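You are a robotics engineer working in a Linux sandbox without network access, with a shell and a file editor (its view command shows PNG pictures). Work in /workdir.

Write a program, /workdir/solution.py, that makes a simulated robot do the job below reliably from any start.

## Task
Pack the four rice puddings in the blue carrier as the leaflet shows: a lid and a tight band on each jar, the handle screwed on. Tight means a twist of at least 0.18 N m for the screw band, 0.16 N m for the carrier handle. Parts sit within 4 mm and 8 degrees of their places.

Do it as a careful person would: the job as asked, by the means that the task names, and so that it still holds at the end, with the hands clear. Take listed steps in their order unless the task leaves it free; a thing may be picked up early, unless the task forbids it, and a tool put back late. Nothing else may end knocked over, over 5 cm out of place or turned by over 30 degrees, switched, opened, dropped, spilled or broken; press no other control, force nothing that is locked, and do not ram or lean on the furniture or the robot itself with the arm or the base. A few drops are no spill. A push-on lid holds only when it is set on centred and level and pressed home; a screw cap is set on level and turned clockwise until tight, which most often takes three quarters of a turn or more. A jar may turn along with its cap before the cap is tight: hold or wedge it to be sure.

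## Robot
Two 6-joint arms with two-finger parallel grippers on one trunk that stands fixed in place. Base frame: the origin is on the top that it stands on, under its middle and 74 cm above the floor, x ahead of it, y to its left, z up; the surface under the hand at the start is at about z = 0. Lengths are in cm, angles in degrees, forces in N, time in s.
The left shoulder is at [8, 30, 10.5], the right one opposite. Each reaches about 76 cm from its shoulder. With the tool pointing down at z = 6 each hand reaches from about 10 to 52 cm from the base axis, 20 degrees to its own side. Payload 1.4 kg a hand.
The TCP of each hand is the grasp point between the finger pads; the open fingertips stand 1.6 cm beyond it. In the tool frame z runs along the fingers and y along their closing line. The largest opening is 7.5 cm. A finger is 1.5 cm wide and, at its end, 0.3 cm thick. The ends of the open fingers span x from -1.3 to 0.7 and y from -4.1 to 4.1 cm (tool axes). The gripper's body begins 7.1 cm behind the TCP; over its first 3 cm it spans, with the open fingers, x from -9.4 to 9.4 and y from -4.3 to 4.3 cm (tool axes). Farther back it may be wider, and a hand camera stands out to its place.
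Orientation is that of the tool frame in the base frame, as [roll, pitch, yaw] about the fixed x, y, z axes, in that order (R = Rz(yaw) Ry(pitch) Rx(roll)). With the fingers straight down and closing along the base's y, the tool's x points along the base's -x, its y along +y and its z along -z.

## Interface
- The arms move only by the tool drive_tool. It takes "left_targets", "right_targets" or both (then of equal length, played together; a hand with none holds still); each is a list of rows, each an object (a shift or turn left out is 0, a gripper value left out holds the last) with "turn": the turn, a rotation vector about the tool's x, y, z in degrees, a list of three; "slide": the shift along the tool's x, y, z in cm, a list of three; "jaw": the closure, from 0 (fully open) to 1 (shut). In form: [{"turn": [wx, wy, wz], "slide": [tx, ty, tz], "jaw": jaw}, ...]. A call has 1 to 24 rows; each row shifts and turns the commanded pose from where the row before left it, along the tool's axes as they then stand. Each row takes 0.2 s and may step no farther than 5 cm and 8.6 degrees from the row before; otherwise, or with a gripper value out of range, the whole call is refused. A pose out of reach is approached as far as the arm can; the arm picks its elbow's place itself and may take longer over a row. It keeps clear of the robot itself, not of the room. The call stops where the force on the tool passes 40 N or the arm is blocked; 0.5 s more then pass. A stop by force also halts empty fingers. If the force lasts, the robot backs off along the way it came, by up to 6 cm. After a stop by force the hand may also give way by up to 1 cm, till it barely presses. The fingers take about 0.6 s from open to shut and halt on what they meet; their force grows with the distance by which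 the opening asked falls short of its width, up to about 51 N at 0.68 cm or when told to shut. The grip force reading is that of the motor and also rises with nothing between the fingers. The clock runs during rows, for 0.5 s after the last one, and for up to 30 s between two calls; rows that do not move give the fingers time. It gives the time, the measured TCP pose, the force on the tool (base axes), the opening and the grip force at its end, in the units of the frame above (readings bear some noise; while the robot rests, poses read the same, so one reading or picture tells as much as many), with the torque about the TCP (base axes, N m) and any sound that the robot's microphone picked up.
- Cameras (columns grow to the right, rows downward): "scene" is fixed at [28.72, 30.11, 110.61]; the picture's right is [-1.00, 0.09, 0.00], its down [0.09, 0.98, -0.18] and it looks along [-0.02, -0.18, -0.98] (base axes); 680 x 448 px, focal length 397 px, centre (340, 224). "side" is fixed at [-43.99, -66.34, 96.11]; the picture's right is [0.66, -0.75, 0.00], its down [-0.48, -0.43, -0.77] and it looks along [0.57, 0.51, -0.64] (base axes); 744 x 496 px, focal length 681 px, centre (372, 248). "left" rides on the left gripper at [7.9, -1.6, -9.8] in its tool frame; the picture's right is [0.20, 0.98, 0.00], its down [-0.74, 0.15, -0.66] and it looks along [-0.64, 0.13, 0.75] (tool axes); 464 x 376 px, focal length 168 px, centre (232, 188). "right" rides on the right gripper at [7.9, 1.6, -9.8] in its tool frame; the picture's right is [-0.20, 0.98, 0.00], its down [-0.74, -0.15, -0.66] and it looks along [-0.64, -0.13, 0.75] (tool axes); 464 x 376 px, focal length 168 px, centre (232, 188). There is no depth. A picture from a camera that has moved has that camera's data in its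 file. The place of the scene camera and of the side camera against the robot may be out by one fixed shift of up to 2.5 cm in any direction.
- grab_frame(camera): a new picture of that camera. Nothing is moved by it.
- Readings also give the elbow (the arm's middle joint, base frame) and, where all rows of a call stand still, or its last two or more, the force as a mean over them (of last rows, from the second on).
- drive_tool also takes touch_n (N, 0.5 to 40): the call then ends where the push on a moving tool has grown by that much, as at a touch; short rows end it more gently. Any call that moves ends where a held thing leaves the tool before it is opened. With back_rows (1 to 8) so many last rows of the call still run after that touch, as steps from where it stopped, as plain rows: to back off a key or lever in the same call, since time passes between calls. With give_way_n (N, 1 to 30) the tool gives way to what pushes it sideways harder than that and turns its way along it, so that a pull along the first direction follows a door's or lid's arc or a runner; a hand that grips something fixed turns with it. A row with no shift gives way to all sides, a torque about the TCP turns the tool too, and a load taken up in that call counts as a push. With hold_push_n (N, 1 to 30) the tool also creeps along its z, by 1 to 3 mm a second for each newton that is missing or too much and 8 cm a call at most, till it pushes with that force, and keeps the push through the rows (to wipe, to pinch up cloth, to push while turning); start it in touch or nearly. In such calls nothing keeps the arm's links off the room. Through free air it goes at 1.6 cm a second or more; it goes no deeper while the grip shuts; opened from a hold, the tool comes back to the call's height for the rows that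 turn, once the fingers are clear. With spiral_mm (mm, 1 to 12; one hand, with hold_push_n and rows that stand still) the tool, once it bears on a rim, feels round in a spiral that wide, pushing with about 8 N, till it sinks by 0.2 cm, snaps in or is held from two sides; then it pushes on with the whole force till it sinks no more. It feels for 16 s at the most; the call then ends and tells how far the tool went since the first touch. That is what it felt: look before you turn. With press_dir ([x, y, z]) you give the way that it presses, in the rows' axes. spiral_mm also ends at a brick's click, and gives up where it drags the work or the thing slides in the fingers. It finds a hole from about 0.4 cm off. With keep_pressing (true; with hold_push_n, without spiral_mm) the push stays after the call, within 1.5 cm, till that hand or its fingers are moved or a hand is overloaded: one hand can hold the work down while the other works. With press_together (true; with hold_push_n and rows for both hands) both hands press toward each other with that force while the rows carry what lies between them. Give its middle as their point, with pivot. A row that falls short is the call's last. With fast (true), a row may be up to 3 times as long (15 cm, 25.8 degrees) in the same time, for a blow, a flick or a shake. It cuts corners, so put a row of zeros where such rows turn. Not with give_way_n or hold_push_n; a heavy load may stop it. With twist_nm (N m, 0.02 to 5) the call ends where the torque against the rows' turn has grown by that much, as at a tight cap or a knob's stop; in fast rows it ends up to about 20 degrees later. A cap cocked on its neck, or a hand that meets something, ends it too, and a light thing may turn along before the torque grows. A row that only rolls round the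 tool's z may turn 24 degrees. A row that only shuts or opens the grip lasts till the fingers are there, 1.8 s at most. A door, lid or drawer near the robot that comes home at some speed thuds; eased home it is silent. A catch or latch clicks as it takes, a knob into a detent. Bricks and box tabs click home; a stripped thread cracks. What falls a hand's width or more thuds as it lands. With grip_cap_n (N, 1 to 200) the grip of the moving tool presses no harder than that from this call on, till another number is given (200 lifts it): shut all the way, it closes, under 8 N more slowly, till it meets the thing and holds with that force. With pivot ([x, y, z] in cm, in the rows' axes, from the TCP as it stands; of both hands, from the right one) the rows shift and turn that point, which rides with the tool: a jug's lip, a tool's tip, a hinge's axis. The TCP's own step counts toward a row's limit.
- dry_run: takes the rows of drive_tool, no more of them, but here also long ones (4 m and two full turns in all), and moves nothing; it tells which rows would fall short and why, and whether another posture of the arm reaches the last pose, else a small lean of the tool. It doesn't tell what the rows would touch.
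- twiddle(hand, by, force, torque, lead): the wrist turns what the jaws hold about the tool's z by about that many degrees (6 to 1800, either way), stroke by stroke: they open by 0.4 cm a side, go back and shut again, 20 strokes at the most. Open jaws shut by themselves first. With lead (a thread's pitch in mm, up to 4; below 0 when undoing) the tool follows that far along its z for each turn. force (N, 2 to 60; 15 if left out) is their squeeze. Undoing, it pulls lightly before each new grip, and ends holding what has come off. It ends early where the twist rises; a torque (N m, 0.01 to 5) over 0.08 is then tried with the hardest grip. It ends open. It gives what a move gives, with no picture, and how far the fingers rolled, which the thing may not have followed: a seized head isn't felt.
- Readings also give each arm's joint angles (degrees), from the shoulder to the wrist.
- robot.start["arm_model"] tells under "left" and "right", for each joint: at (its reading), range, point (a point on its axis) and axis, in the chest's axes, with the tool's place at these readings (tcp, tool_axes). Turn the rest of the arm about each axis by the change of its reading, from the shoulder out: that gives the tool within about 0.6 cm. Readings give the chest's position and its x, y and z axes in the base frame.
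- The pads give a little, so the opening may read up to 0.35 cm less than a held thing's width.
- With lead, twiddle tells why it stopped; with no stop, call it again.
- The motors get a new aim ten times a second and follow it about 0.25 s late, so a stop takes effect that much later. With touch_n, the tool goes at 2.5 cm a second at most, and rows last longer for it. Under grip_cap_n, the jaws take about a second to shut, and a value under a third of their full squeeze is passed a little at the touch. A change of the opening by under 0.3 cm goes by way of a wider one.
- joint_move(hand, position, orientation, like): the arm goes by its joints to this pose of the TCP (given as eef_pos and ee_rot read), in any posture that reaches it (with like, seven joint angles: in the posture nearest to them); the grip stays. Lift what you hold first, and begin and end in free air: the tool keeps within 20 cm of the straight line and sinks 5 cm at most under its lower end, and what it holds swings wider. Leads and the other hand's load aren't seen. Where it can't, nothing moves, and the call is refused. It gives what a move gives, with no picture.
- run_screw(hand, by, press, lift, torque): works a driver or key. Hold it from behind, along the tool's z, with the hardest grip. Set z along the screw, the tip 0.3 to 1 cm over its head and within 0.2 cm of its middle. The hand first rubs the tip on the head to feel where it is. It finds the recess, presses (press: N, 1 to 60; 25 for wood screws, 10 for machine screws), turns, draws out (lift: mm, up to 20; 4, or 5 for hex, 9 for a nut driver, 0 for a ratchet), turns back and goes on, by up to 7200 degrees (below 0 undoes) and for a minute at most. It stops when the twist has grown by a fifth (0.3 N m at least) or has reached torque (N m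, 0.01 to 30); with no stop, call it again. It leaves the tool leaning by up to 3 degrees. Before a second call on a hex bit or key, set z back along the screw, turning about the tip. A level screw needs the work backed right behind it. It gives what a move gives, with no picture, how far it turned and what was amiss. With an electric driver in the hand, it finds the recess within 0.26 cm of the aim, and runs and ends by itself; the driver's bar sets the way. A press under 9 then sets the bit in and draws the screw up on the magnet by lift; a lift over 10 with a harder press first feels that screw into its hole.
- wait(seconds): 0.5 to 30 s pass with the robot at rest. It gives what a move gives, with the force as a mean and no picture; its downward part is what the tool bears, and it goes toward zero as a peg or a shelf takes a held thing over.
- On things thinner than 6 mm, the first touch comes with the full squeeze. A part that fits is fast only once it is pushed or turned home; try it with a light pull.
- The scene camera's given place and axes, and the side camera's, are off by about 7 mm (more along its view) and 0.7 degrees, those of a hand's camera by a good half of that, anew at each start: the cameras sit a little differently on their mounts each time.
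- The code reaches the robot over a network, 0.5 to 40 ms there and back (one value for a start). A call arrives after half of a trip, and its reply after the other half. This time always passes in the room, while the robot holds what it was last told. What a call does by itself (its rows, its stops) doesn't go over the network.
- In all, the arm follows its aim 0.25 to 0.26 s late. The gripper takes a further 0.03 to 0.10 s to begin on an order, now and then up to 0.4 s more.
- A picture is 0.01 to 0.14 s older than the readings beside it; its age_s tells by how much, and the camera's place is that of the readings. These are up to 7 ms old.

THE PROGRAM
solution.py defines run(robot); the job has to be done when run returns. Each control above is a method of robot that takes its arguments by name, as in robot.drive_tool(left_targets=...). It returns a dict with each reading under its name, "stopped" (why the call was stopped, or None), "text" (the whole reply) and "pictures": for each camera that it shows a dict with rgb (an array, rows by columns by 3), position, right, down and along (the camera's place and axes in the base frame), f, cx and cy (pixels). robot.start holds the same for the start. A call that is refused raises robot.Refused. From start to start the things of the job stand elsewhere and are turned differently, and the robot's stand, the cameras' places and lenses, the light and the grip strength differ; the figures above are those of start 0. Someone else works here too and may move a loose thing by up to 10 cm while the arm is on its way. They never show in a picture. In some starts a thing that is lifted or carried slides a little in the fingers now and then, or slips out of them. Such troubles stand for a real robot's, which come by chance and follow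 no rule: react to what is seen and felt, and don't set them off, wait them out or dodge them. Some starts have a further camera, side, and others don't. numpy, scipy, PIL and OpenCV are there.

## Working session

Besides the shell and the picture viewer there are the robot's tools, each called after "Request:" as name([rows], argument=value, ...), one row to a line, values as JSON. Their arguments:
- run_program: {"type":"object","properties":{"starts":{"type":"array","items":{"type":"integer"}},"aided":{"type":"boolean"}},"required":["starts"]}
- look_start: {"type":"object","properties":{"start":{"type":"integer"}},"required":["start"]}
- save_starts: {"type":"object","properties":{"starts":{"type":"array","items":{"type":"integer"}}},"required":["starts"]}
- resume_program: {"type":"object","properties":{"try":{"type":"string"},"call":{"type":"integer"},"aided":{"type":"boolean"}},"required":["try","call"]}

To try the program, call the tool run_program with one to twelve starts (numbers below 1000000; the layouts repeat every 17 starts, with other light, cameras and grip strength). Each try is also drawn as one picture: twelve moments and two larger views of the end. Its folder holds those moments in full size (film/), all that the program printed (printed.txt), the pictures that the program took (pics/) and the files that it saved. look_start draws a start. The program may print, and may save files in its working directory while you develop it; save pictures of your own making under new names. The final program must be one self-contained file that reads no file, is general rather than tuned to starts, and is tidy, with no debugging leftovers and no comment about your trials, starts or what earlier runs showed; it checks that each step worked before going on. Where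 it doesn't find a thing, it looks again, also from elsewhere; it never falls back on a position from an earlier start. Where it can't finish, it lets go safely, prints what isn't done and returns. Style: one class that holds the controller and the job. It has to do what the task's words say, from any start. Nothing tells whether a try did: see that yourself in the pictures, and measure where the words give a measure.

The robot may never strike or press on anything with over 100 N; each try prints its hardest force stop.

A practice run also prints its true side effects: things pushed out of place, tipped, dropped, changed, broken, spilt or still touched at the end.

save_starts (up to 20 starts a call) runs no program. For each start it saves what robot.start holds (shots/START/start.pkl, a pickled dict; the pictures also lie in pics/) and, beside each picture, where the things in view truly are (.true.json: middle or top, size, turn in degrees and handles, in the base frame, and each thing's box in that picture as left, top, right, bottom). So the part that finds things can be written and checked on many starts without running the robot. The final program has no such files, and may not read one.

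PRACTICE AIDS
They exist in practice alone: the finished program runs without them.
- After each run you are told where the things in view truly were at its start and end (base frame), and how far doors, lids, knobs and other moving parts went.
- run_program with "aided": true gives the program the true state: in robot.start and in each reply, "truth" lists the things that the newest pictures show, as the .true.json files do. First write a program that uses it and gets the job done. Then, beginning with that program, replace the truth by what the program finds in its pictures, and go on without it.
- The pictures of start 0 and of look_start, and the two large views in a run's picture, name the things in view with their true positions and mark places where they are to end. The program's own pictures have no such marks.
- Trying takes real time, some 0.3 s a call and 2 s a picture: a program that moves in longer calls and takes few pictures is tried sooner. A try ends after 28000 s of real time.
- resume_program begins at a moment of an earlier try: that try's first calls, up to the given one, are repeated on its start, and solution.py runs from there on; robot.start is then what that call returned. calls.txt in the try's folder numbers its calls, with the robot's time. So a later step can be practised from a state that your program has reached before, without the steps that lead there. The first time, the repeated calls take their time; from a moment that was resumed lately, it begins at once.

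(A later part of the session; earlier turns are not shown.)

View /workdir/runs/019_start54/film.png

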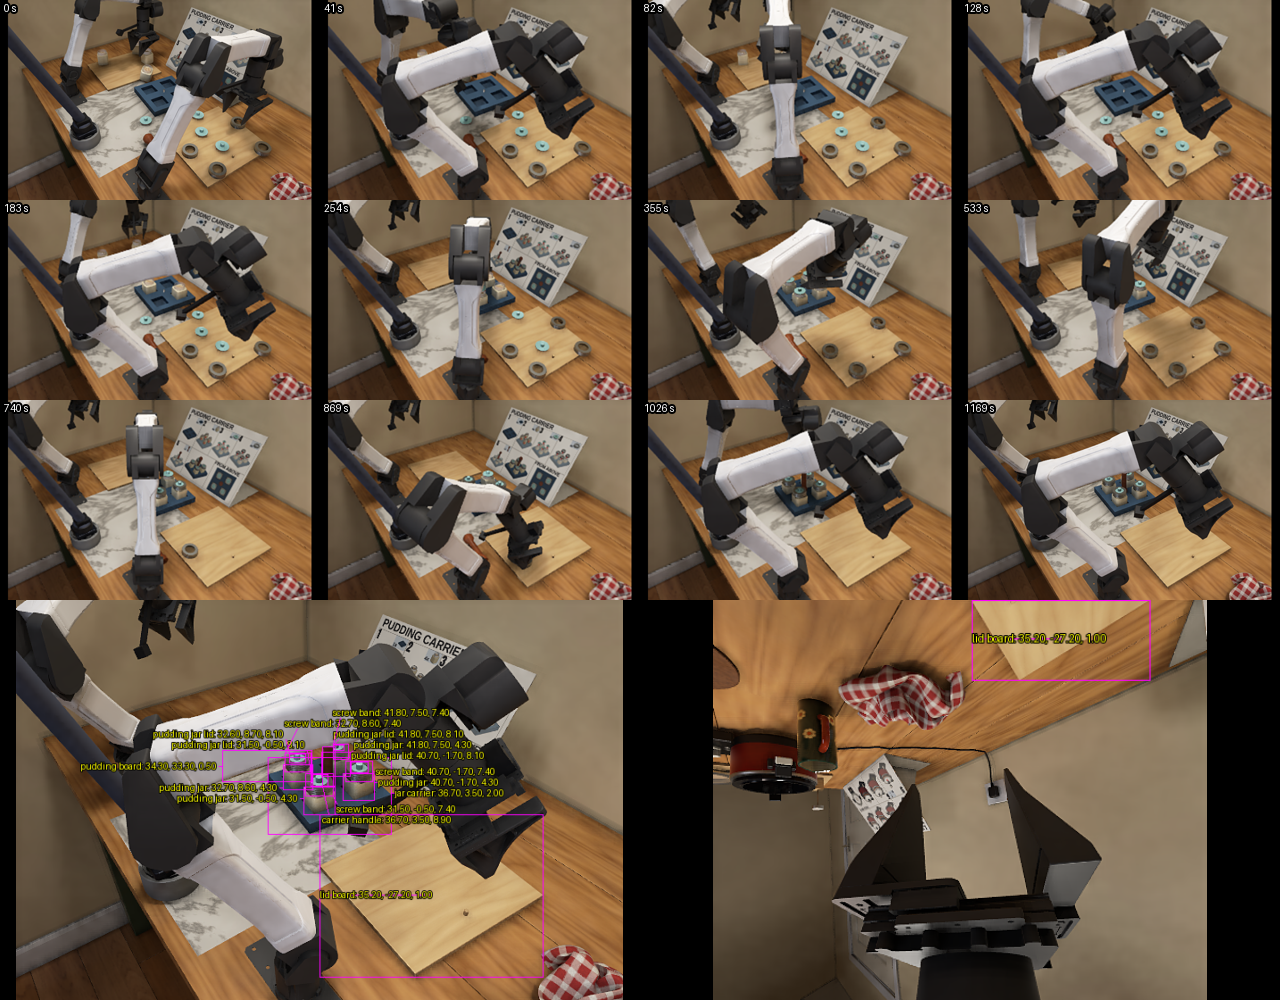

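View /workdir/runs/019_start55/film.png

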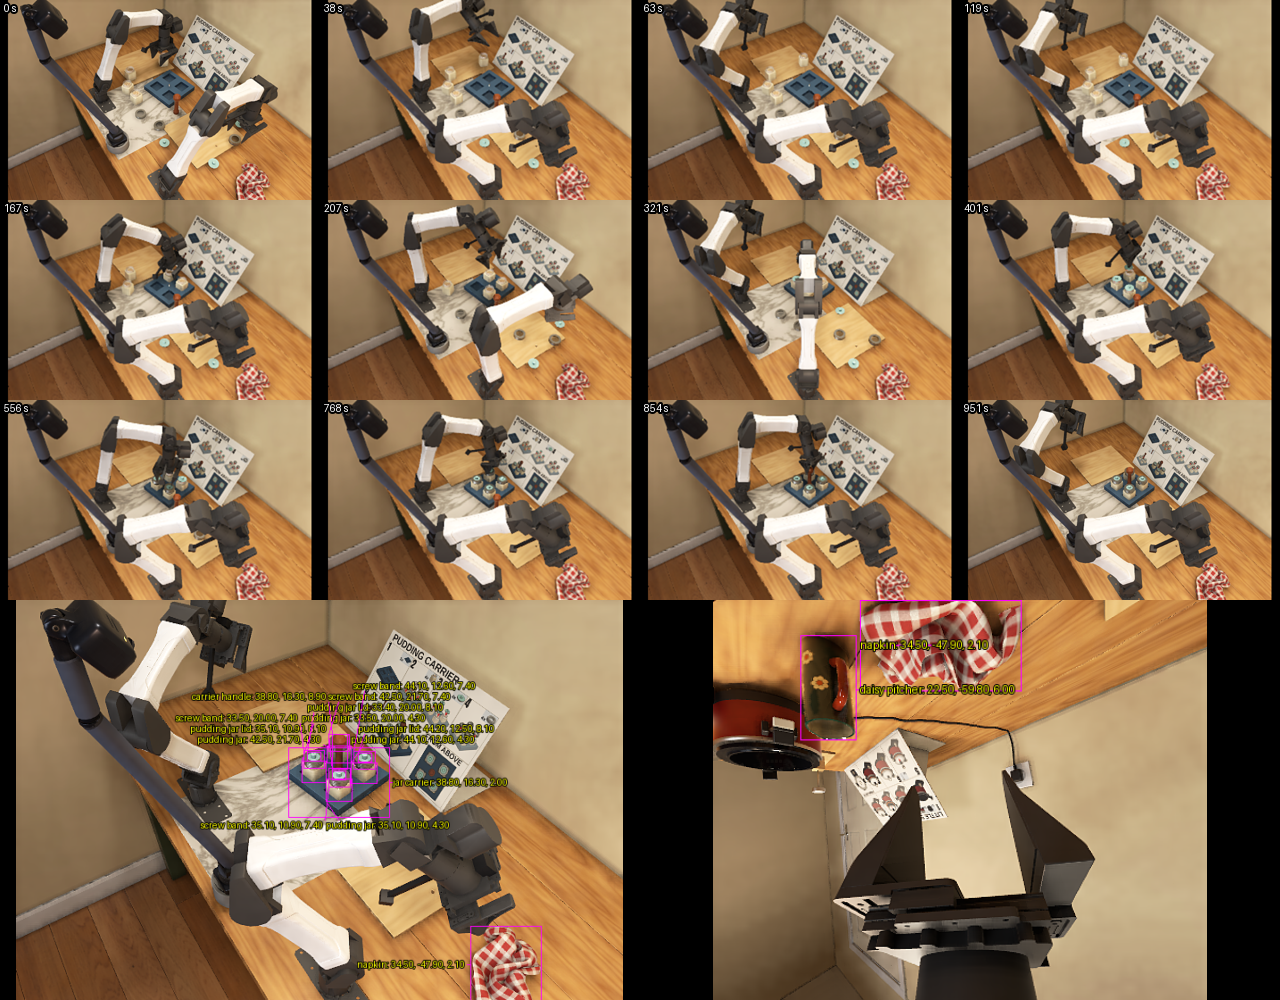

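```bash
cd /workdir && wc -l src/* && sed -n 1,420p src/h_job.py
```

```text
  189 src/a_kin.py
   54 src/b_view.py
  120 src/c_fit.py
  164 src/d_kinds.py
  112 src/e_cal.py
  228 src/f_find.py
  250 src/g_plan.py
  557 src/h_job.py
 1674 total


# -------------------------------------------------------------------------------------- the job

# Postures of the left arm; the right one mirrors them.
RAISED = np.array([0, 10, -15, 70, 0, 0]) * DEG
PARKED = np.array([32, -35, 15, 65, 0, 0]) * DEG
SURVEY = np.array([[-20, 0, 8, 65, -35, -85], [-10, -25, 15, 80, -40, -40], [-25, 0, -10, 80, -25, -10],
                   [-30, 5, -10, 70, -15, 40], [-30, 2, 5, 75, 35, 90], [6, -15, 23, 75, 35, 90],
                   [5, -10, 10, 75, 30, 95], [11, 10, -15, 80, 0, 55], [10, -5, 0, 75, -35, -40],
                   [25, -10, 18, 70, -35, -85]]) * DEG
TIGHT = 0.26  # N m: well over the 0.18 and 0.16 that are asked, as the reading includes some friction
PATIENCE, SETBACK = 45, 4


class PuddingPacker:
    """Drives the two arms and does the job. A step that doesn't work out raises RuntimeError."""

    def __init__(self, robot):
        self.robot = robot
        self.setbacks = RuntimeError, ValueError, robot.Refused
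        self.dice = np.random.default_rng(0)
        self.carrier = Record(kind=CARRIER, pose=None, seat=None)
        self.things = [self.carrier]
        self.clutter = None
        self.handled = set()
        self.arms = []
        for name, side in (('left', 1), ('right', -1)):
            mirror = np.array([side, 1, 1, 1, side, side])
            foot = np.multiply(robot.start['arm_model'][name]['point'][0], [1, 1, 0])
            self.arms.append(Record(name=name, mirror=mirror, parked=PARKED * mirror, base=shift(foot + 10.5 * Z),
                                    errors=USUAL_ERRORS, mount=None, joints=np.zeros(6), play=np.zeros(6),
                                    hold=None, failures=[]))
        self.absorb(robot.start)
        for arm, other in zip(self.arms, self.arms[::-1]):
            arm.other, arm.aim = other, arm.read

    # ---- moving

    def absorb(self, reply):
        for arm in self.arms:
            turn = Rotation.from_euler('xyz', reply[arm.name + '_ee_rot'], degrees=True).as_rotvec()
            arm.read = inv(arm.base) @ shift(reply[arm.name + '_eef_pos']) @ spin(turn)
            joints = solve_joints(arm.read)
            arm.play = np.clip(arm.play + (joints - arm.joints) / (.15 * DEG), -1, 1)
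            arm.joints, arm.gap = joints, reply[arm.name + '_grip_width']
            arm.tool = true_tool(arm, arm.joints, arm.play)

    def drive(self, paths, pace=1.0, trust=.55, gap=None, **limits):
        """Leads arms along dense paths of motor poses, and gives the reason if they don't get there.

        The aim is the pose that the standing command would give in free air; trust says how far
        the reading at the end corrects it.
        """
        rows = {}
        for arm, path in paths:
            rows[arm.name + '_targets'] = rows_along(path, pace)
            if gap is not None:
                rows[arm.name + '_targets'][0]['jaw'] = 1 - gap / 7.5
        count, trouble = 1 + max(map(len, rows.values())), None
        rows = {name: own + [{'slide': [0, 0, 0]}] * (count - len(own)) for name, own in rows.items()}
        for first in range(0, count, 24):
            reply = self.robot.drive_tool(**{name: own[first:first + 24] for name, own in rows.items()}, **limits)
            self.absorb(reply)
            trouble = reply['stopped'] or ('out of reach' if 'out of reach' in reply['text'] else None)
            if trouble:
                break
        for arm, path in paths:
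            arm.aim = arm.read if trouble else path[-1] @ pose_of(trust * step_of(inv(path[-1]) @ arm.read))
            if arm.hold and arm.gap < arm.hold.grip.width - .8:
                name, arm.hold = arm.hold.thing.kind.name, None
                raise RuntimeError(f'the {name} has slipped out')
        return trouble

    def swing(self, *routes, **options):
        """Moves arms by their joints; each route is an arm and its postures."""
        return self.drive([(arm, joint_path(arm, postures)) for arm, postures in routes], trust=.25, **options)

    def can_swing(self, arm, postures):
        rows = rows_along(joint_path(arm, postures), .5, most=24)
        return 'fall short' not in self.robot.dry_run(**{arm.name + '_targets': rows})['text']

    def glide(self, arm, tool, **options):
        """Moves the tool in a straight line."""
        step = step_of(inv(arm.aim) @ tool_frame(motor_joints(arm, tool)))
        return self.drive([(arm, arm.aim @ pose_of(np.linspace(0, step, 200)))], **options)

    def follow(self, arm, tools, **options):
        return self.drive([(arm, np.concatenate([[arm.aim], tool_frame(motor_joints(arm, tools))]))], **options)

    def room(self, arm, *ignored):
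        return room_around(arm, without(self.things, *ignored), self.clutter)

    def travel(self, arm, goal, gap=None, onward=()):
        """Takes the hand, with what it holds, over everything to a posture, from which it must be able to go onward.

        Tells whether there was a way.
        """
        hold = arm.hold
        if goal is None:
            return False
        if hold:
            load = carry(hold.pose, corners_of(hold.thing.kind)[::4])
            upright = hold.pose[:3, 2] if hold.thing.kind is JAR else None
            paths = find_paths(self.room(arm, hold.thing), arm, goal, arm.gap, load, upright)
        else:
            paths = find_paths(self.room(arm), arm, goal, max(gap or 0, arm.gap))
        path = next((path for path in paths[:6] if self.can_swing(arm, [*path, *onward])), None)
        if path and self.swing((arm, path), gap=gap, pace=.55 if hold else 1):
            raise RuntimeError(f'the {arm.name} hand was stopped on its way')
        return bool(path)

    def park(self, arm):
        if abs(arm.joints - arm.parked).max() > 5 * DEG and not self.travel(arm, arm.parked):
            self.swing((arm, [np.r_[arm.joints[0], RAISED[1:]], arm.parked]), pace=.5)

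    def withdraw(self, arm, rise, pose=np.eye(4)):
        """Draws the hand up and back from a thing that lies so."""
        joints = hover_over(arm, arm.tool, pose, rise)
        if joints is not None:
            self.glide(arm, true_tool(arm, joints), pace=.3, trust=.25)

    def set_jaws(self, arm, gap, squeeze=200):
        rows = [{'jaw': float(np.clip(1 - gap / 7.5, 0, 1))}, {'slide': [0, 0, 0]}]
        self.absorb(self.robot.drive_tool(**{arm.name + '_targets': rows}, grip_cap_n=squeeze))

    # ---- looking

    def look(self, arm):
        picture = self.robot.grab_frame(camera=arm.name)['pictures'][arm.name]
        if arm.mount is None:
            turn = Rotation.from_matrix(np.transpose([picture[key] for key in ('right', 'down', 'along')]))
            arm.mount = inv(arm.base @ arm.read) @ shift(picture['position']) @ spin(turn.as_rotvec())
        view = Record(arm=arm, image=np.ascontiguousarray(picture['rgb'], np.uint8), focal=picture['f'],
                      centre=np.array([picture['cx'], picture['cy']]) - .5,
                      joints=arm.joints, play=arm.play, gap=arm.gap)
        aim_view(view)
        view.open = open_pixels(view)
        return view

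    def tour(self):
        """Views of the whole table; no two tours look from quite the same places."""
        views = []
        postures = SURVEY + self.dice.uniform([-3, -4, -3, -6, -6, -12], [2, 0, 0, 2, 6, 12], SURVEY.shape) * DEG
        for pair in [*zip(postures, np.roll(postures, -5, axis=0)), (PARKED, PARKED)]:
            if self.swing(*[(arm, [joints * arm.mirror]) for arm, joints in zip(self.arms, pair)], gap=7.5):
                raise RuntimeError('an arm was stopped while looking round')
            views += [self.look(arm) for arm in self.arms]
        return views

    def circle_carrier(self, arm):
        """Views of the carrier from postures that differ as much as they can."""
        sample_view, views = self.look(arm), []
        for joints in carrier_postures(sample_view, self.carrier.pose, self.dice) + [arm.parked]:
            for lift in np.array([0, 4, 8, 12]) * DEG:
                middle = (arm.joints + joints) / 2 - [0, lift, lift, 0, 0, 0]
                centres, radii = arm_balls(arm, np.linspace([arm.joints, joints], middle, 6), 7.5)
                if (centres[..., 2] - radii)[..., :-3].min() > 14.8:
                    break
            if self.swing((arm, [middle, joints])):
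                raise RuntimeError('an arm was stopped while looking at the carrier')
            views.append(self.look(arm))
        return views

    def prepare(self):
        """Finds the carrier, calibrates the arms on it and takes stock."""
        self.swing(*[(arm, [np.r_[arm.joints[0], RAISED[1:]]]) for arm in self.arms])
        views = self.tour()
        for arm in self.arms:
            arm.white = white_of([view for view in views if view.arm is arm])
        self.carrier.pose = spot_carrier(views)
        for arm in self.arms:
            views += self.circle_carrier(arm)
        self.carrier.pose = calibrate(self.arms, views, self.carrier.pose)
        if min(sum(view.arm is arm and view.miss < 6 for view in views) for arm in self.arms) < 7:
            raise RuntimeError('the carrier was not seen well enough')
        self.take_stock(views)

    def seated(self, kind=None):
        return [thing for thing in self.things if thing.seat is not None and (kind is None or thing.kind is kind)]

    def seat_pose(self, kind, seat):
        return self.carrier.pose @ shift(kind.seats[seat])

    def seat(self, thing, seat, height):
        """Notes that a thing is in a seat, and how high it still stands on its thread."""
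        thing.seat, thing.height, thing.done = seat, height, not thing.kind.pitch
        thing.pose = self.seat_pose(thing.kind, seat) @ along(Z, max(height, 0))

    def loose(self):
        return [thing for thing in self.things if is_part(thing) and thing.seat is None]

    def is_covered(self, thing):
        return any(other.seat == thing.seat and other.kind.base is thing.kind for other in self.seated())

    def locate_carrier(self, views):
        """Measures where the carrier stands now, along with what is in it."""
        old, parts = self.carrier.pose, [thing for thing in self.things if is_part(thing)]
        sights = [sight_of(view, CARRIER, parts) for view in views]
        sights += [sight_of(view, shown_kind(thing), in_front(view, middle_of(thing), parts), inv(old) @ thing.pose)
                   for view in views for thing in self.seated() if not (thing.kind is LID and self.is_covered(thing))]
        fit = fit_pose(sights, old, (.2, .2, .06, .15, .15, 1.2), (4, 3, 2, 1.2, 1))
        if fit.count < 50:
            return fit
        if fit.score < .45 and len(views) > 1:
            guess = spot_carrier(views, place(old) - 25, place(old) + 25)
            guess = max(guess @ about(Z, QUARTERS), key=lambda pose: pose[:3, 0] @ old[:3, 0])
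            sights = [sight_of(sight.view, sight.kind, (), sight.offset) for sight in sights]
            fit = fit_pose(sights, guess, (3, 3, .06, .15, .15, 10), (9, 7, 5, 3, 2, 1.2, 1))
        elif fit.score < .45:
            raise RuntimeError('the carrier is not where it was')
        self.carrier.pose = shift(place(fit.pose) * [1, 1, 0]) @ about(Z, yaw_of(fit.pose))
        for thing in self.seated():
            thing.pose = self.carrier.pose @ inv(old) @ thing.pose
        return fit

    def sights(self, views, thing):
        others = without(self.things, thing)
        return [sight_of(view, shown_kind(thing), in_front(view, middle_of(thing), others)) for view in views]

    def check_seat(self, views, thing):
        """Tells whether a thing is seen to sit level and at the right depth in its place."""
        fit = fit_seated(self.sights(views, thing), thing.pose)
        offset = place(fit.pose) - place(thing.pose)
        return (fit.score > .5 and norm(offset[:2]) < .6 and abs(offset[2]) < .3 + .2 * thing.kind.entry
                and tilt_of(fit.pose) < 6 * DEG)

    def enlist(self, found):
        """Adds the surest of the things found, so far as they are missing and not in each other's place."""
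        for thing in sorted(found, key=lambda thing: -thing.score):
            kind, thing.seat, thing.riders = thing.kind, None, []
            rivals = [other for other in self.things[1:]
                      if is_part(other) == is_part(thing) and (other.seat is None or other.kind is kind)]
            apart = all(norm(middle_of(other) - middle_of(thing)) > (20 if kind is BOARD else 3.5) for other in rivals)
            if self.missing(kind) and apart:
                for seat in self.open_seats(kind) if is_part(thing) else ():
                    offset = place(thing.pose) - place(self.seat_pose(kind, seat))
                    if norm(offset - kind.travel / 2 * Z) < .7 and tilt_of(thing.pose) < 5 * DEG:
                        self.seat(thing, seat, np.clip(offset[2], 0, kind.travel))
                thing.stray = bool(kind.name in self.handled and carrier_edge(middle_of(thing), self.things) < 4.5)
                self.things.append(thing)

    def missing(self, kind):
        return kind.count - sum(thing.kind is kind for thing in self.things)

    def take_stock(self, views):
        """Finds all that lies loose; what has been handled may also have fallen over."""
        self.things = [self.carrier] + self.seated()
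        for kind in (BOARD, HANDLE, JAR, LID, BAND):
            if self.missing(kind):
                found = find_all(views, kind, self.things, guesses(views, kind, self.things))
                if kind.name in self.handled:
                    places = [cocked(self.seat_pose(kind, seat)) for seat in self.open_seats(kind)]
                    places += [perched(kind, jar) for jar in self.seated(JAR) if kind.base is not CARRIER]
                    places += fallen_guesses(views, kind, self.things, found)
                    found += find_all(views, kind, self.things, places)
                self.enlist(found)
        self.clutter = clutter_distances(views, self.things)

    def survey(self):
        """Looks round, checks what is on top in each seat and takes stock."""
        views = self.tour()
        self.things = [self.carrier] + self.seated()
        self.locate_carrier(best_views(views, middle_of(self.carrier)))
        for kind in reversed(PARTS):
            for thing in self.seated(kind):
                if not self.is_covered(thing) and not self.check_seat(best_views(views, middle_of(thing)), thing):
                    self.things = without(self.things, thing)
        self.take_stock(views)

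    # ---- handling

    def take_hold(self, arm, thing, grip, tool):
        """Brings the open fingers round a thing and grips it."""
        for attempt in range(4):
            miss = place(arm.tool) - place(tool)
            if (norm(miss[:2]) < .25 and abs(miss[2]) < .3) or self.glide(arm, tool, pace=.12, touch_n=14):
                break
            if attempt and norm(place(arm.tool) - place(tool)) > norm(miss) - .05:
                break
        if norm(place(arm.tool) - place(tool)) < .8:
            self.set_jaws(arm, 0, thing.kind.squeeze)
        if abs(arm.gap - grip.width) > .45:
            self.set_jaws(arm, grip.opening, thing.kind.squeeze)
            arm.failures.append(tool)
            raise RuntimeError(f'the fingers missed the {thing.kind.name}')

    def pick(self, move):
        """Lifts a thing. The hand stays empty if the move has to be planned anew."""
        arm, thing, grip, kind = move.arm, move.thing, move.grip, move.thing.kind
        planned = thing.pose @ about(Z, move.yaw) @ grip.pose
        self.park(arm.other)
        hover = hover_over(arm, planned, thing.pose, kind.rise)
        if not self.travel(arm, hover, grip.opening, [motor_joints(arm, planned)]):
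            arm.failures.append(planned)
            self.park(arm)
            return
        spread = (1, 1, .08, .5, .5, 10) if is_level(thing.pose) else (1, 1, .15, 2, 2, 10)
        fit = refit(self.sights([self.look(arm)], thing), thing.pose, spread)
        if fit.share < .3:
            fit.pose = thing.pose
        elif fit.score < .5:
            raise RuntimeError(f'the {kind.name} is not where it was')
        tool, thing.pose = fit.pose @ inv(thing.pose) @ planned, fit.pose
        if not alike(tool, planned):
            return
        if not self.can_swing(arm, [motor_joints(arm, tool)]):
            arm.failures.append(tool)
            return
        self.handled.add(kind.name)
        self.take_hold(arm, thing, grip, tool)
        held = shift(place(inv(arm.tool) @ tool) * [1, 0, 1]) @ inv(grip.pose)
        arm.hold = Record(thing=thing, grip=grip, first=held, pose=held, origin=thing.pose)
        if thing.seat is not None:
            thing.riders = without(stacked_at(self.things, thing.pose), thing)
            self.things, thing.seat = without(self.things, *thing.riders), None
            self.glide(arm, along(Z, 2) @ arm.tool, pace=.15, trust=0)
        self.withdraw(arm, 3, thing.pose)

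    def measure_hold(self, view, hold):
        fit = fit_hold(view, hold, self.seated())
        hold.pose, hold.thing.pose = inv(view.tool) @ fit.pose, fit.pose
        return fit

    def approach(self, arm, goal, height):
        """Brings what the hand holds over its goal and measures both. Gives the tool pose that sets it there."""
        hold, kind = arm.hold, arm.hold.thing.kind
        turns = along(Z, kind.travel * (goal.seat is not None)) @ about(Z, kind.yaws)
        for _ in range(4):
            room = self.room(arm, hold.thing, *stacked_at(self.things, goal.pose))
            costs = tool_costs(room, arm, goal.pose @ turns @ inv(hold.pose), hold.grip.opening, 2 * Z)
            planned = goal.pose @ turns[costs.argmin()] @ inv(hold.pose)
            if np.isinf(costs.min()) or not self.travel(arm, raised(arm, planned, height * Z)):
                break
            view = self.look(arm)
            self.measure_hold(view, hold)
            if goal.seat is not None:
                self.locate_carrier([view])
                goal.pose = self.seat_pose(kind, goal.seat)
            tool = goal.pose @ turns[costs.argmin()] @ inv(hold.pose)
            if alike(tool, planned):
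                return tool
        raise RuntimeError(f'there is no way to set the {kind.name} down as it is held')

    def lower(self, arm, tool, foot, entry):
        """Lowers the tool to its pose step by step, easing what it holds past an edge with a light push.

        Tells whether it got there.
        """
        for height in (entry + .9, entry + .4):
            goal = along(Z, height) @ tool
            if self.glide(arm, goal, pace=.1, touch_n=25) or arm.tool[2, 3] > goal[2, 3] + .8:
                return False
        for _ in range(2):
            miss = place(arm.tool) - place(tool)
            if norm(miss[:2]) > .12:
                self.glide(arm, along(Z, min(miss[2], entry + .6)) @ tool, pace=.1)
        for height in [h for h in (entry - .7, entry - 1.3) if h > .3] + [-.45]:
            goal, enough = along(Z, height) @ tool, tool[2, 3] + max(height + .45, .4 * entry)
            trouble = self.glide(arm, goal, pace=.08, trust=0)
            if not trouble and arm.tool[2, 3] > enough:
                phase = np.linspace(0, 6 * np.pi, 400)
                size = np.minimum(np.minimum(phase, phase[::-1]) / 4, 1)
                stir = shift(foot + .25 * np.c_[size * np.cos(phase), size * np.sin(phase), 0 * size])
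                trouble = self.follow(arm, stir @ about(Z, 2 * DEG * size * np.sin(.7 * phase)) @ shift(-foot) @ goal,
                                      pace=.045, trust=0)
            if trouble or arm.tool[2, 3] > enough:
                return False
        return True

    def put(self, arm, goal):
        """Carries a thing to a seat or to a spot, sets it down, starts its thread and lets go of it."""
        hold, thing, kind = arm.hold, arm.hold.thing, arm.hold.thing.kind
        entry, nudge = .7 if goal.seat is None else kind.entry, np.zeros(3)
        height = entry + min(1.2 + kind.height / 4, 2.8)
        for _ in range(5):
            tool = shift(nudge) @ self.approach(arm, goal, height)
            before = hold.pose
            down = self.lower(arm, tool, place(goal.pose), entry)
            if kind is not JAR or not down:
                self.measure_hold(self.look(arm), hold)
            if down and alike(before, hold.pose):
                break
            if not alike(before, hold.pose):
                nudge = 0 * nudge
            elif nudge.any():
                nudge = about(Z, 120 * DEG)[:3, :3] @ nudge
            else:
                nudge = .27 * unit((place(tool) - place(arm.tool)) * [1, 1, 0])
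            self.glide(arm, along(Z, 2) @ arm.tool, pace=.2, trust=.6)
        else:
            raise RuntimeError(f'the {kind.name} does not go into its place')
        if goal.seat is not None:
            self.seat(thing, goal.seat, kind.travel)
            for rider in thing.riders:
                self.seat(rider, goal.seat, 0)
            self.things += thing.riders
        thing.pose = goal.rest if goal.seat is None else shift(-nudge) @ tool @ before
        thing.stray, arm.hold = False, None
        if goal.seat is not None and kind.pitch:
            self.stroke(arm, thing, inv(before), hold.grip.opening)
        self.set_jaws(arm, hold.grip.opening, kind.squeeze)
        self.withdraw(arm, kind.rise)

    def set_aside(self, arm):
        """Puts down what the hand holds at the handiest free spot, or back where it lay."""
        hold, kind, room = arm.hold, arm.hold.thing.kind, self.room(arm, arm.hold.thing)
        goals = [Record(seat=None, pose=hold.origin, rest=hold.origin, cost=8)]
        goals += [Record(seat=None, pose=pose, rest=rest, cost=cost) for spot in free_spots(room, self.things, arm)
                  for rest, poses, costs in set_downs(arm, kind, spot) for pose, cost in zip(poses, costs)]
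        tools = np.array([goal.pose @ about(Z, kind.yaws) @ inv(hold.pose) for goal in goals])
        costs = tool_costs(room, arm, tools, hold.grip.opening, 2 * Z).min(1)
        costs += [goal.cost + .1 * norm(place(goal.pose) - place(arm.tool)) + self.dice.random() for goal in goals]
        self.put(arm, goals[costs.argmin()])

    def make_way(self, stuck):
        """A move that takes a neighbour away from a thing that can't be gripped; for a stray, even a packed jar."""
        neighbours = without(self.loose(), stuck) + self.seated(JAR) * stuck.stray
        gaps = [norm(middle_of(thing) - middle_of(stuck)) for thing in neighbours]
        moves = (choose_move(self.arms, self.things, self.clutter, [neighbours[i]], {})
```

```bash
cd /workdir && sed -n 420,560p src/h_job.py; cat tail.py; cat mk.sh; cat sm.py
```

```text
        moves = (choose_move(self.arms, self.things, self.clutter, [neighbours[i]], {})
                 for i in np.argsort(gaps) if gaps[i] < 12)
        return next(filter(None, moves), None)

    def bring(self, kind):
        """Moves one loose thing to a free seat, or a step nearer. What has strayed onto the carrier goes first."""
        movers = [thing for thing in self.loose() if thing.kind is kind]
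        movers = [thing for thing in movers if thing.stray] or movers
        targets = {seat: self.seat_pose(kind, seat) for seat in self.open_seats(kind)}
        if not movers:
            raise RuntimeError(f'no loose {kind.name} is seen')
        move = choose_move(self.arms, self.things, self.clutter, movers, targets) or self.make_way(movers[0])
        if not move:
            raise RuntimeError(f'no {kind.name} can be gripped where it lies')
        self.pick(move)
        if move.arm.hold:
            self.put(move.arm, move.goal)
            if move.goal.seat is not None and not self.check_seat([self.look(move.arm)], move.thing):
                raise RuntimeError(f'the {kind.name} does not sit right')

    def stroke(self, arm, thing, holding, opening):
        """Turns a gripped thing clockwise as far as the arm can. Gives what stopped it, and the angle."""
        kind, axis = thing.kind, shift(place(thing.pose))
        start = yaw_of(arm.tool @ inv(holding))
        turns = np.arange(0, 190, .5) * DEG
        sink = kind.pitch * turns / (2 * np.pi) + .25 * ramp(turns, 0, 10 * DEG)
        tools = axis @ along(Z, -sink) @ about(Z, start - turns) @ holding
        room, joints = self.room(arm, *stacked_at(self.things, axis)), motor_joints(arm, tools[10::10])
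        able = (joint_room(joints) > DEG) & (joints[:, 2] > min(STRETCHED, arm.joints[2]) - 4 * DEG)
        able &= crowding(room, arm, joints, opening, 1)[0] > .1
        trouble = self.follow(arm, tools[:10 * np.r_[able, False].argmin() + 1], pace=.8, trust=0, twist_nm=TIGHT)
        turned = (start - yaw_of(arm.tool @ inv(holding)) + 1) % (2 * np.pi) - 1
        self.seat(thing, thing.seat, thing.height - kind.pitch * turned / (2 * np.pi))
        return trouble, turned

    def reach_for_turning(self, thing):
        """Brings the hand that has the longest stroke over a seated thing. Gives its arm, grip and first yaw."""
        kind, axis, options = thing.kind, shift(place(thing.pose)), []
        for arm in self.arms:
            room, at_hand = self.room(arm, *stacked_at(self.things, axis)), norm(place(arm.tool) - place(axis)) < 20
            for grip in (grip for grip in kind.grips if grip.final):
                yaws = longest_stroke(room, arm, axis, grip.pose, grip.opening)
                if len(yaws) > 4:
                    options.append((min(len(yaws), 32) - 3 * grip.cost + 3 * at_hand, arm, grip, yaws[0]))
        for _, arm, grip, start in sorted(options, key=lambda option: -option[0]):
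            self.park(arm.other)
            if self.travel(arm, hover_over(arm, axis @ about(Z, start) @ grip.pose, axis, kind.rise), grip.opening):
                return arm, grip, start
        raise RuntimeError(f'there is no room to turn the {kind.name}')

    def screw(self, thing):
        """Turns a seated thing, stroke by stroke, till the twist stops it twice at the same angle."""
        kind, (arm, grip, start) = thing.kind, self.reach_for_turning(thing)
        self.locate_carrier([self.look(arm)])
        stops, lowest = 0, thing.height - kind.pitch - 2 * kind.travel
        while True:
            self.take_hold(arm, thing, grip, shift(place(thing.pose)) @ about(Z, start) @ grip.pose)
            trouble, turned = self.stroke(arm, thing, grip.pose, grip.opening)
            stops = 0 if not trouble else stops + 1 if turned < 20 * DEG else 1
            self.set_jaws(arm, grip.opening, kind.squeeze)
            if stops == 2 or thing.height < lowest:
                break
            back = about(Z, np.linspace(start - turned, start, 400))
            self.follow(arm, shift(place(thing.pose)) @ back @ grip.pose, trust=.4)
        self.withdraw(arm, kind.rise)
        view = self.look(arm)
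        self.locate_carrier([view])
        thing.done = stops == 2 and thing.height < .3 * kind.travel
        if not (self.check_seat([view], thing) and thing.done):
            raise RuntimeError(f'the {kind.name} does not sit right')

    # ---- the whole job

    def open_seats(self, kind):
        """The seats that are ready for a thing of this kind and have no finished one."""
        ready = range(kind.count) if kind.base is CARRIER else [thing.seat for thing in self.seated(kind.base)]
        return set(ready) - {thing.seat for thing in self.seated(kind) if thing.done}

    def unfinished(self):
        return [thing.kind for thing in self.loose() if thing.stray] + [kind for kind in PARTS if self.open_seats(kind)]

    def advance(self, kind):
        slack = [thing for thing in self.seated(kind) if not thing.done]
        if slack:
            self.screw(slack[0])
        else:
            self.bring(kind)

    def let_go(self, arm):
        """Lowers what the hand holds till it touches, and opens."""
        hold = arm.hold
        lowest = carry(arm.tool @ hold.pose, corners_of(hold.thing.kind))[:, 2].min()
        arm.hold = None
        self.glide(arm, along(Z, -lowest) @ arm.tool, pace=.1, touch_n=7)
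        self.set_jaws(arm, hold.grip.opening)

    def clear_hands(self):
        for arm in self.arms:
            if arm.hold:
                try:
                    self.set_aside(arm)
                except self.setbacks as setback:
                    print(f'Letting go: {setback}.')
            if arm.hold:
                self.let_go(arm)
            if abs(arm.joints - arm.parked).max() > 5 * DEG:
                self.withdraw(arm, 4)
                self.park(arm)

    def run(self):
        """Works through the kinds in the leaflet's order. Each step costs its kind some patience, a setback more."""
        patience, unsure = {kind.name: PATIENCE for kind in PARTS}, True
        while due := [kind for kind in self.unfinished() if patience[kind.name] > 0]:
            try:
                if self.clutter is None:
                    self.prepare()
                elif unsure:
                    self.clear_hands()
                    self.survey()
                else:
                    self.advance(due[0])
                unsure = False
            except self.setbacks as setback:
                print(f'Looking again: {setback}.')
                unsure = True
            patience[due[0].name] -= SETBACK if unsure else 1
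        try:
            self.clear_hands()
        except self.setbacks as setback:
            print(f'Not done: the hands are not clear, as {setback}.')
        for kind in PARTS:
            count = sum(thing.done for thing in self.seated(kind))
            if count < kind.count:
                print(f'Not done: {kind.count - count} of {kind.count} {kind.name}s.')


def run(robot):
    PuddingPacker(robot).run()


# ================= dev only
import pickle, time, traceback
np.set_printoptions(precision=2, suppress=True, linewidth=250)
NAMES = {'jar': 'pudding jar', 'lid': 'pudding jar lid', 'band': 'screw band', 'handle': 'carrier handle', 'carrier': 'jar carrier'}
DROPS = []; SEED = 0; BREAK = False
class Spy:
    def __init__(s, robot, job): s.robot = robot; s.start = robot.start; s.Refused = robot.Refused; s.job = job; s.n = 0; s.r = robot.start; s.truth = None; s.calls = []
    def __getattr__(s, name):
        def f(**k):
            drop = name == 'drive_tool' and s.job.dropping
            if drop:
                arm = s.job.dropping; s.job.dropping = None; rows = k[arm.name + '_targets']; at = int(s.job.chance.uniform(.15, .9) * (len(rows) - 1))
                rows = [dict(row) for row in rows[:at + 3]][:20]; rows[min(at, len(rows) - 1)]['jaw'] = max(0, 1 - (arm.gap + .7) / 7.5)
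                k = {arm.name + '_targets': rows + [{'slide': [0, 0, 0]}] * 2 + [{'jaw': 1}]}
            r = getattr(s.robot, name)(**k); s.n += 1
            if drop: r['stopped'] = 'injected'; s.job.log('DROP at row', at, place(arm.tool))
            if name == 'grab_frame': s.truth = r.get('truth')
            elif name == 'dry_run': s.dry = r['text']
            else:
                s.r = r; s.calls.append((k, {a: b for a, b in r.items() if a not in ('pictures', 'truth', 'text')}))
                extra = [l for l in r['text'].split('\n') if not l.startswith(('t:', 'left_', 'right_', 'chest')) and 'joints allow' not in l and 'stops so far' not in l and 'mean' not in l]
                if extra and 'torque grew' not in extra[0]: s.job.log('   !', str(extra)[:90])
            return r
        return f
class Dev(PuddingPacker):
    def __init__(s, robot):
        s.out = open('log.txt', 'w'); s.saved = []; s.G = None; s.moves = []
        s.dropping = None; s.chance = np.random.default_rng(SEED + int(1000 * sum(robot.start['left_eef_pos']))); s.picks = {}
        s.drops = {(name, int(s.chance.integers(1, 1 + (1 if name == 'handle' else 4)))) for name in DROPS}
        super().__init__(Spy(robot, s))
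    def swing(s, *routes, **k):
        arm = routes[0][0]
        if arm.hold and (key := (arm.hold.thing.kind.name, s.picks.get(arm.hold.thing.kind.name))) in s.drops: s.drops.remove(key); s.dropping = arm
        return super().swing(*routes, **k)
    def log(s, *a): print('%4.0f #%d' % (s.robot.r['t'], s.robot.n), *a, file=s.out, flush=True)
    def tr(s, kind, pose):
        "truth minus belief, both relative to the carrier"
        T = s.robot.truth
        if not T: return ''
        tc = [t for t in T if t['name'] == 'jar carrier']
        if tc and (s.G is None or norm(place(pose)[:2] - place(s.carrier.pose)[:2]) < 9):
            tc = tc[0]; C = s.carrier.pose
            G = shift(place(C)) @ about(Z, ((yaw_of(C) / DEG - tc['yaw'] + 45) % 90 - 45) * DEG) @ shift([-tc['centre'][0], -tc['centre'][1], 0])
            if s.G is None: s.G = G
        else: G = s.G
        L = [t for t in T if t['name'] == NAMES[kind.name]]
        if G is None or not L: return 'truth?'
        m = place(pose @ along(Z, kind.height / 2)); t = min(L, key=lambda t: norm(carry(G, np.array([t['centre']]))[0] - m))
        return 'TRUE d%s z%.1f tilt %s yaw %s' % (carry(G, np.array([t['centre']]))[0] - m, t['centre'][2], t['tilt'], t['yaw'])
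    def drive(s, paths, **k):
        pre = [(a.aim, a.joints) for a, _ in paths]; r = super().drive(paths, **k)
        for (a, p), b in zip(paths, pre): s.moves.append(dict(arm=a.name, aim0=b[0], q0=b[1], path=solve_joints(p[np.linspace(0, len(p) - 1, 30).astype(int)]), q=a.joints, k=k, r=r, n=s.robot.n, gap=a.gap, by=traceback.extract_stack()[-3].name))
        return r
    def look(s, arm):
        v = super().look(arm); v.truth = s.robot.truth; d = dict(vars(v), arm=arm.name, open=None, truth=s.robot.truth, n=s.robot.n, by=traceback.extract_stack()[-2].name, things=[(t.kind.name, t.pose, t.seat) for t in s.things])
        with open('views.pkl', 'ab') as f: pickle.dump(d, f)
        return v
    def take_stock(s, views):
        t0 = time.process_time(); super().take_stock(views)
        pickle.dump([dict(errors=a.errors, mount=a.mount, white=a.white) for a in s.arms], open('cal.pkl', 'wb')); np.save('clutter.npy', s.clutter)
        s.log('STOCK', ' '.join('%s(%.0f,%.0f t%.0f %.2f)' % (t.kind.name[:2], *place(t.pose)[:2], tilt_of(t.pose) / DEG, t.score) for t in s.things[1:] if t.seat is None), 'cpu %.0f' % (time.process_time() - t0), [sum(v.arm is a and getattr(v, 'miss', 9) < 6 for v in views) for a in s.arms])
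        T = {(t['name'], tuple(np.round(t['centre']))): t for v in views for t in v.truth or []}
        if s.G is not None:
            for t in T.values():
                k = [k for k in PARTS if NAMES[k.name] == t['name']]; p = carry(s.G, np.array([t['centre']]))[0]
                if k and not any(o.kind is k[0] and norm(middle_of(o) - p) < .8 and abs(tilt_of(o.pose) / DEG - t['tilt']) < 10 for o in s.things): s.log('   UNFOUND', k[0].name, p, 'tilt', t['tilt'], 'yaw', t['yaw'])
    def locate_carrier(s, views):
        old = s.carrier.pose; f = super().locate_carrier(views); d = step_of(inv(old) @ f.pose)
        s.log('  carrier %.2f n%d' % (f.score, f.count), place(f.pose) - place(old), '%.1f' % (d[5] / DEG), [(t['centre'], t['yaw']) for t in s.robot.truth or [] if t['name'] == 'jar carrier']); return f
    def sights(s, views, thing): s.seen = thing; return super().sights(views, thing)
    def measured(s, f): thing = s.seen; s.seen = None; s.log('  measure', thing.kind.name, '%.2f n%d' % (f.score, f.count), place(f.pose) - place(thing.pose), 'tilt %.1f' % (tilt_of(f.pose) / DEG), s.tr(thing.kind, f.pose))
    seen = None
    def measure_hold(s, view, hold):
        f = super().measure_hold(view, hold); d = step_of(hold.grip.pose @ hold.pose)
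        s.log('  hold %.2f n%d' % (f.score, f.count), d[:3], (d[3:] / DEG).round(1), 'gap', view.gap, 'tilt %.1f' % (tilt_of(f.pose) / DEG), s.tr(hold.thing.kind, f.pose)); return f
    def pick(s, move):
        s.log('PICK', move.thing.kind.name, move.arm.name, 'lean', move.grip.lean, 'cost %.1f' % move.cost, place(move.thing.pose), 't%.0f' % (tilt_of(move.thing.pose) / DEG), 'seat', move.goal.seat, place(move.goal.pose), 't%.0f' % (tilt_of(move.goal.pose) / DEG), (motor_joints(move.arm, move.thing.pose @ about(Z, move.yaw) @ move.grip.pose) / DEG).round()); return super().pick(move)
    def take_hold(s, arm, thing, grip, tool):
        try: return super().take_hold(arm, thing, grip, tool)
        finally: s.picks[thing.kind.name] = s.picks.get(thing.kind.name, 0) + (thing.seat is None); s.log('  grip', arm.gap, s.robot.r[arm.name + '_finger_force'], place(arm.tool) - place(tool))
    def glide(s, arm, tool, **k):
        r = super().glide(arm, tool, **k)
        if s.goal is not None: s.log('    low cmd %.2f' % (tool[2, 3] - s.goal[2, 3]), place(arm.tool) - place(s.goal), 'F', s.robot.r[arm.name + '_contact_force'])
        return r
    def follow(s, arm, tools, **k):
        r = super().follow(arm, tools, **k)
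        if s.goal is not None: s.log('    stir', place(arm.tool) - place(s.goal), 'F', s.robot.r[arm.name + '_contact_force'])
        return r
    goal = None
    def lower(s, arm, tool, *a, **k):
        s.goal = tool
        try: r = super().lower(arm, tool, *a, **k); s.log('  lower', r); return r
        finally: s.goal = None
    def stroke(s, arm, thing, *a):
        r = super().stroke(arm, thing, *a); s.log('  stroke', arm.name, r[0] and r[0][:12], '%.0f total %.0f' % (r[1] / DEG, (thing.kind.travel - thing.height) / thing.kind.pitch * 360), 'z %.2f' % arm.tool[2, 3], 'M', s.robot.r[arm.name + '_wrist_torque'], 'F', s.robot.r[arm.name + '_contact_force'], arm.gap); return r
    def can_swing(s, arm, p):
        r = super().can_swing(arm, p)
        if not r: s.log('   dry', s.robot.dry[27:110])
        return r
    def check_seat(s, views, thing):
        r = super().check_seat(views, thing)
        if not r: s.log('  NOT SEATED', thing.kind.name, thing.seat)
        return r
    def breakaway(s, thing):
        kind, axis, options = thing.kind, shift(place(thing.pose)), []
        for arm in s.arms:
            room = s.room(arm, *stacked_at(s.things, axis))
            for grip in (grip for grip in kind.grips if grip.final):
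                yaws = longest_stroke(room, arm, axis, grip.pose, grip.opening)
                options += [(min(len(yaws), 32) - 3 * grip.cost, arm, grip, yaws[len(yaws) // 2] - 25 * DEG)] if len(yaws) > 12 else []
        _, arm, grip, start = max(options, key=lambda o: o[0]); s.park(arm.other)
        if not s.travel(arm, hover_over(arm, axis @ about(Z, start) @ grip.pose, axis, kind.rise), grip.opening): return
        s.locate_carrier([s.look(arm)]); axis = shift(place(thing.pose))
        s.take_hold(arm, thing, grip, axis @ about(Z, start) @ grip.pose); M = []; L = []; A = np.r_[0:24:2, 24:60:6]
        for a, b in zip(A, A[1:]):
            s.follow(arm, axis @ about(Z, start + np.linspace(a, b, 50) * DEG) @ grip.pose, pace=.1, trust=0)
            M.append(s.robot.r[arm.name + '_wrist_torque'][2]); L.append(((start + b * DEG - yaw_of(arm.tool @ inv(grip.pose))) / DEG + 180) % 360 - 180)
        s.log('BREAK', kind.name, arm.name, 'Mz', np.array(M), 'lag', np.round(L, 1))
        s.set_jaws(arm, grip.opening, kind.squeeze); s.withdraw(arm, kind.rise)
    def finale(s):
        T = {(t['name'], tuple(np.round(t['centre']))): t for v in s.tour() for t in v.truth or []}
        s.log('END', {k: sorted(t['centre'][2] for t in T.values() if t['name'] == n) for k, n in NAMES.items()})
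        for thing in s.seated(HANDLE) + s.seated(BAND)[::2]: s.breakaway(thing)
        s.clear_hands()
    def advance(s, kind):
        try: super().advance(kind)
        except Exception as e: s.log('SETBACK', repr(e)); raise
def run(robot):
    t = time.time(); job = Dev(robot)
    def spied(g):
        def f(*a):
            r = g(*a)
            if job.seen: job.measured(r)
            return r
        return f
    globals().update(refit=spied(refit), fit_seated=spied(fit_seated))
    try:
        job.run()
        if BREAK: job.finale()
    finally:
        pickle.dump((job.robot.calls, job.moves), open('calls.pkl', 'wb')); print('real %.0f cpu %.0f' % (time.time() - t, time.process_time()))
#!/bin/bash
cd /workdir; if [ "$1" = final ]; then cat src/*.py > solution.py; else cat src/*.py tail.py > solution.py; fi; python -m py_compile solution.py
import sys,re
for run in sys.argv[1:]:
    print('==',run); last=set()
    for l in open(f'runs/{run}/log.txt'):
        l=re.sub(r' +',' ',l.strip())
        if 'stops so far' in l: continue
        if 'STOCK' in l:
            l=' '.join(l.split()[:3])+' '+' '.join(m for m in re.findall(r'[a-z][a-z]\(.*?\)',l) if int(re.search(r't(\d+)',m[2:]).group(1))>29 or float(m.split()[-1][:-1])<.62)+' '+l[l.index('cpu'):].split('[')[0]
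        elif 'PICK' in l:
            if 'seat None' not in l and int(re.search(r'\] t(\d+)',l).group(1))<30: continue
            l=l[:l.rindex('[')]
        elif not re.search('DROP|UNFOUND|SETBACK|NOT SEATED| ! ',l) or 'slipped' in l: continue
        key=re.sub(r'[\d.]+','',l.split(' ',2)[2]) if 'UNFOUND' in l or 'within reach' in l else None
        if key in last: continue
        if key: last.add(key)
        if 'DROP' in l: last=set()
        if 'STOCK cpu' in l.replace('  ',' '): continue
        print(l.replace('RuntimeError','')[:150])
```

```bash
cd /workdir && wc -l runs/019_start54/calls.txt runs/019_start55/calls.txt; head -5 runs/019_start54/calls.txt; ls runs/019_start54/pics | wc -l; ls runs/019_start54/pics | head; cat t25.py
```

```text
  723 runs/019_start54/calls.txt
  600 runs/019_start55/calls.txt
 1323 total
1 1.6 s drive_tool
2 4.7 s drive_tool
3 4.7 s grab_frame
4 4.8 s grab_frame
5 6.3 s drive_tool
412
000_left.json
000_left.png
000_right.json
000_right.png
000_scene.json
000_scene.png
000_side.json
000_side.png
003_left.json
003_left.png
import pickle,sys,numpy as np
np.set_printoptions(precision=2,suppress=True,linewidth=220)
def show(run,t0,t1):
    C,M=pickle.load(open(f'runs/{run}/calls.pkl','rb'))
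    for k,r in C:
        if t0<=r['t']<=t1:
            h='left' if 'left_targets' in k else 'right'; rows=k[h+'_targets']
            print('%.1f'%r['t'],h,len(rows),np.sum([x.get('slide',[0,0,0]) for x in rows],0),[round(x['jaw'],2) for x in rows if 'jaw' in x],{a:b for a,b in k.items() if 'targets' not in a},r[h+'_eef_pos'],r[h+'_contact_force'],r[h+'_grip_width'],r[h+'_finger_force'],(r['stopped'] or '')[:50])
if __name__=='__main__': show(sys.argv[1],float(sys.argv[2]),float(sys.argv[3]))
```

```bash
cd /workdir && cp solution.py final_019.py && ./mk.sh && df -h /workdir | tail -1
```

```text
/dev/vda        252G   12G   70G  15% /
```

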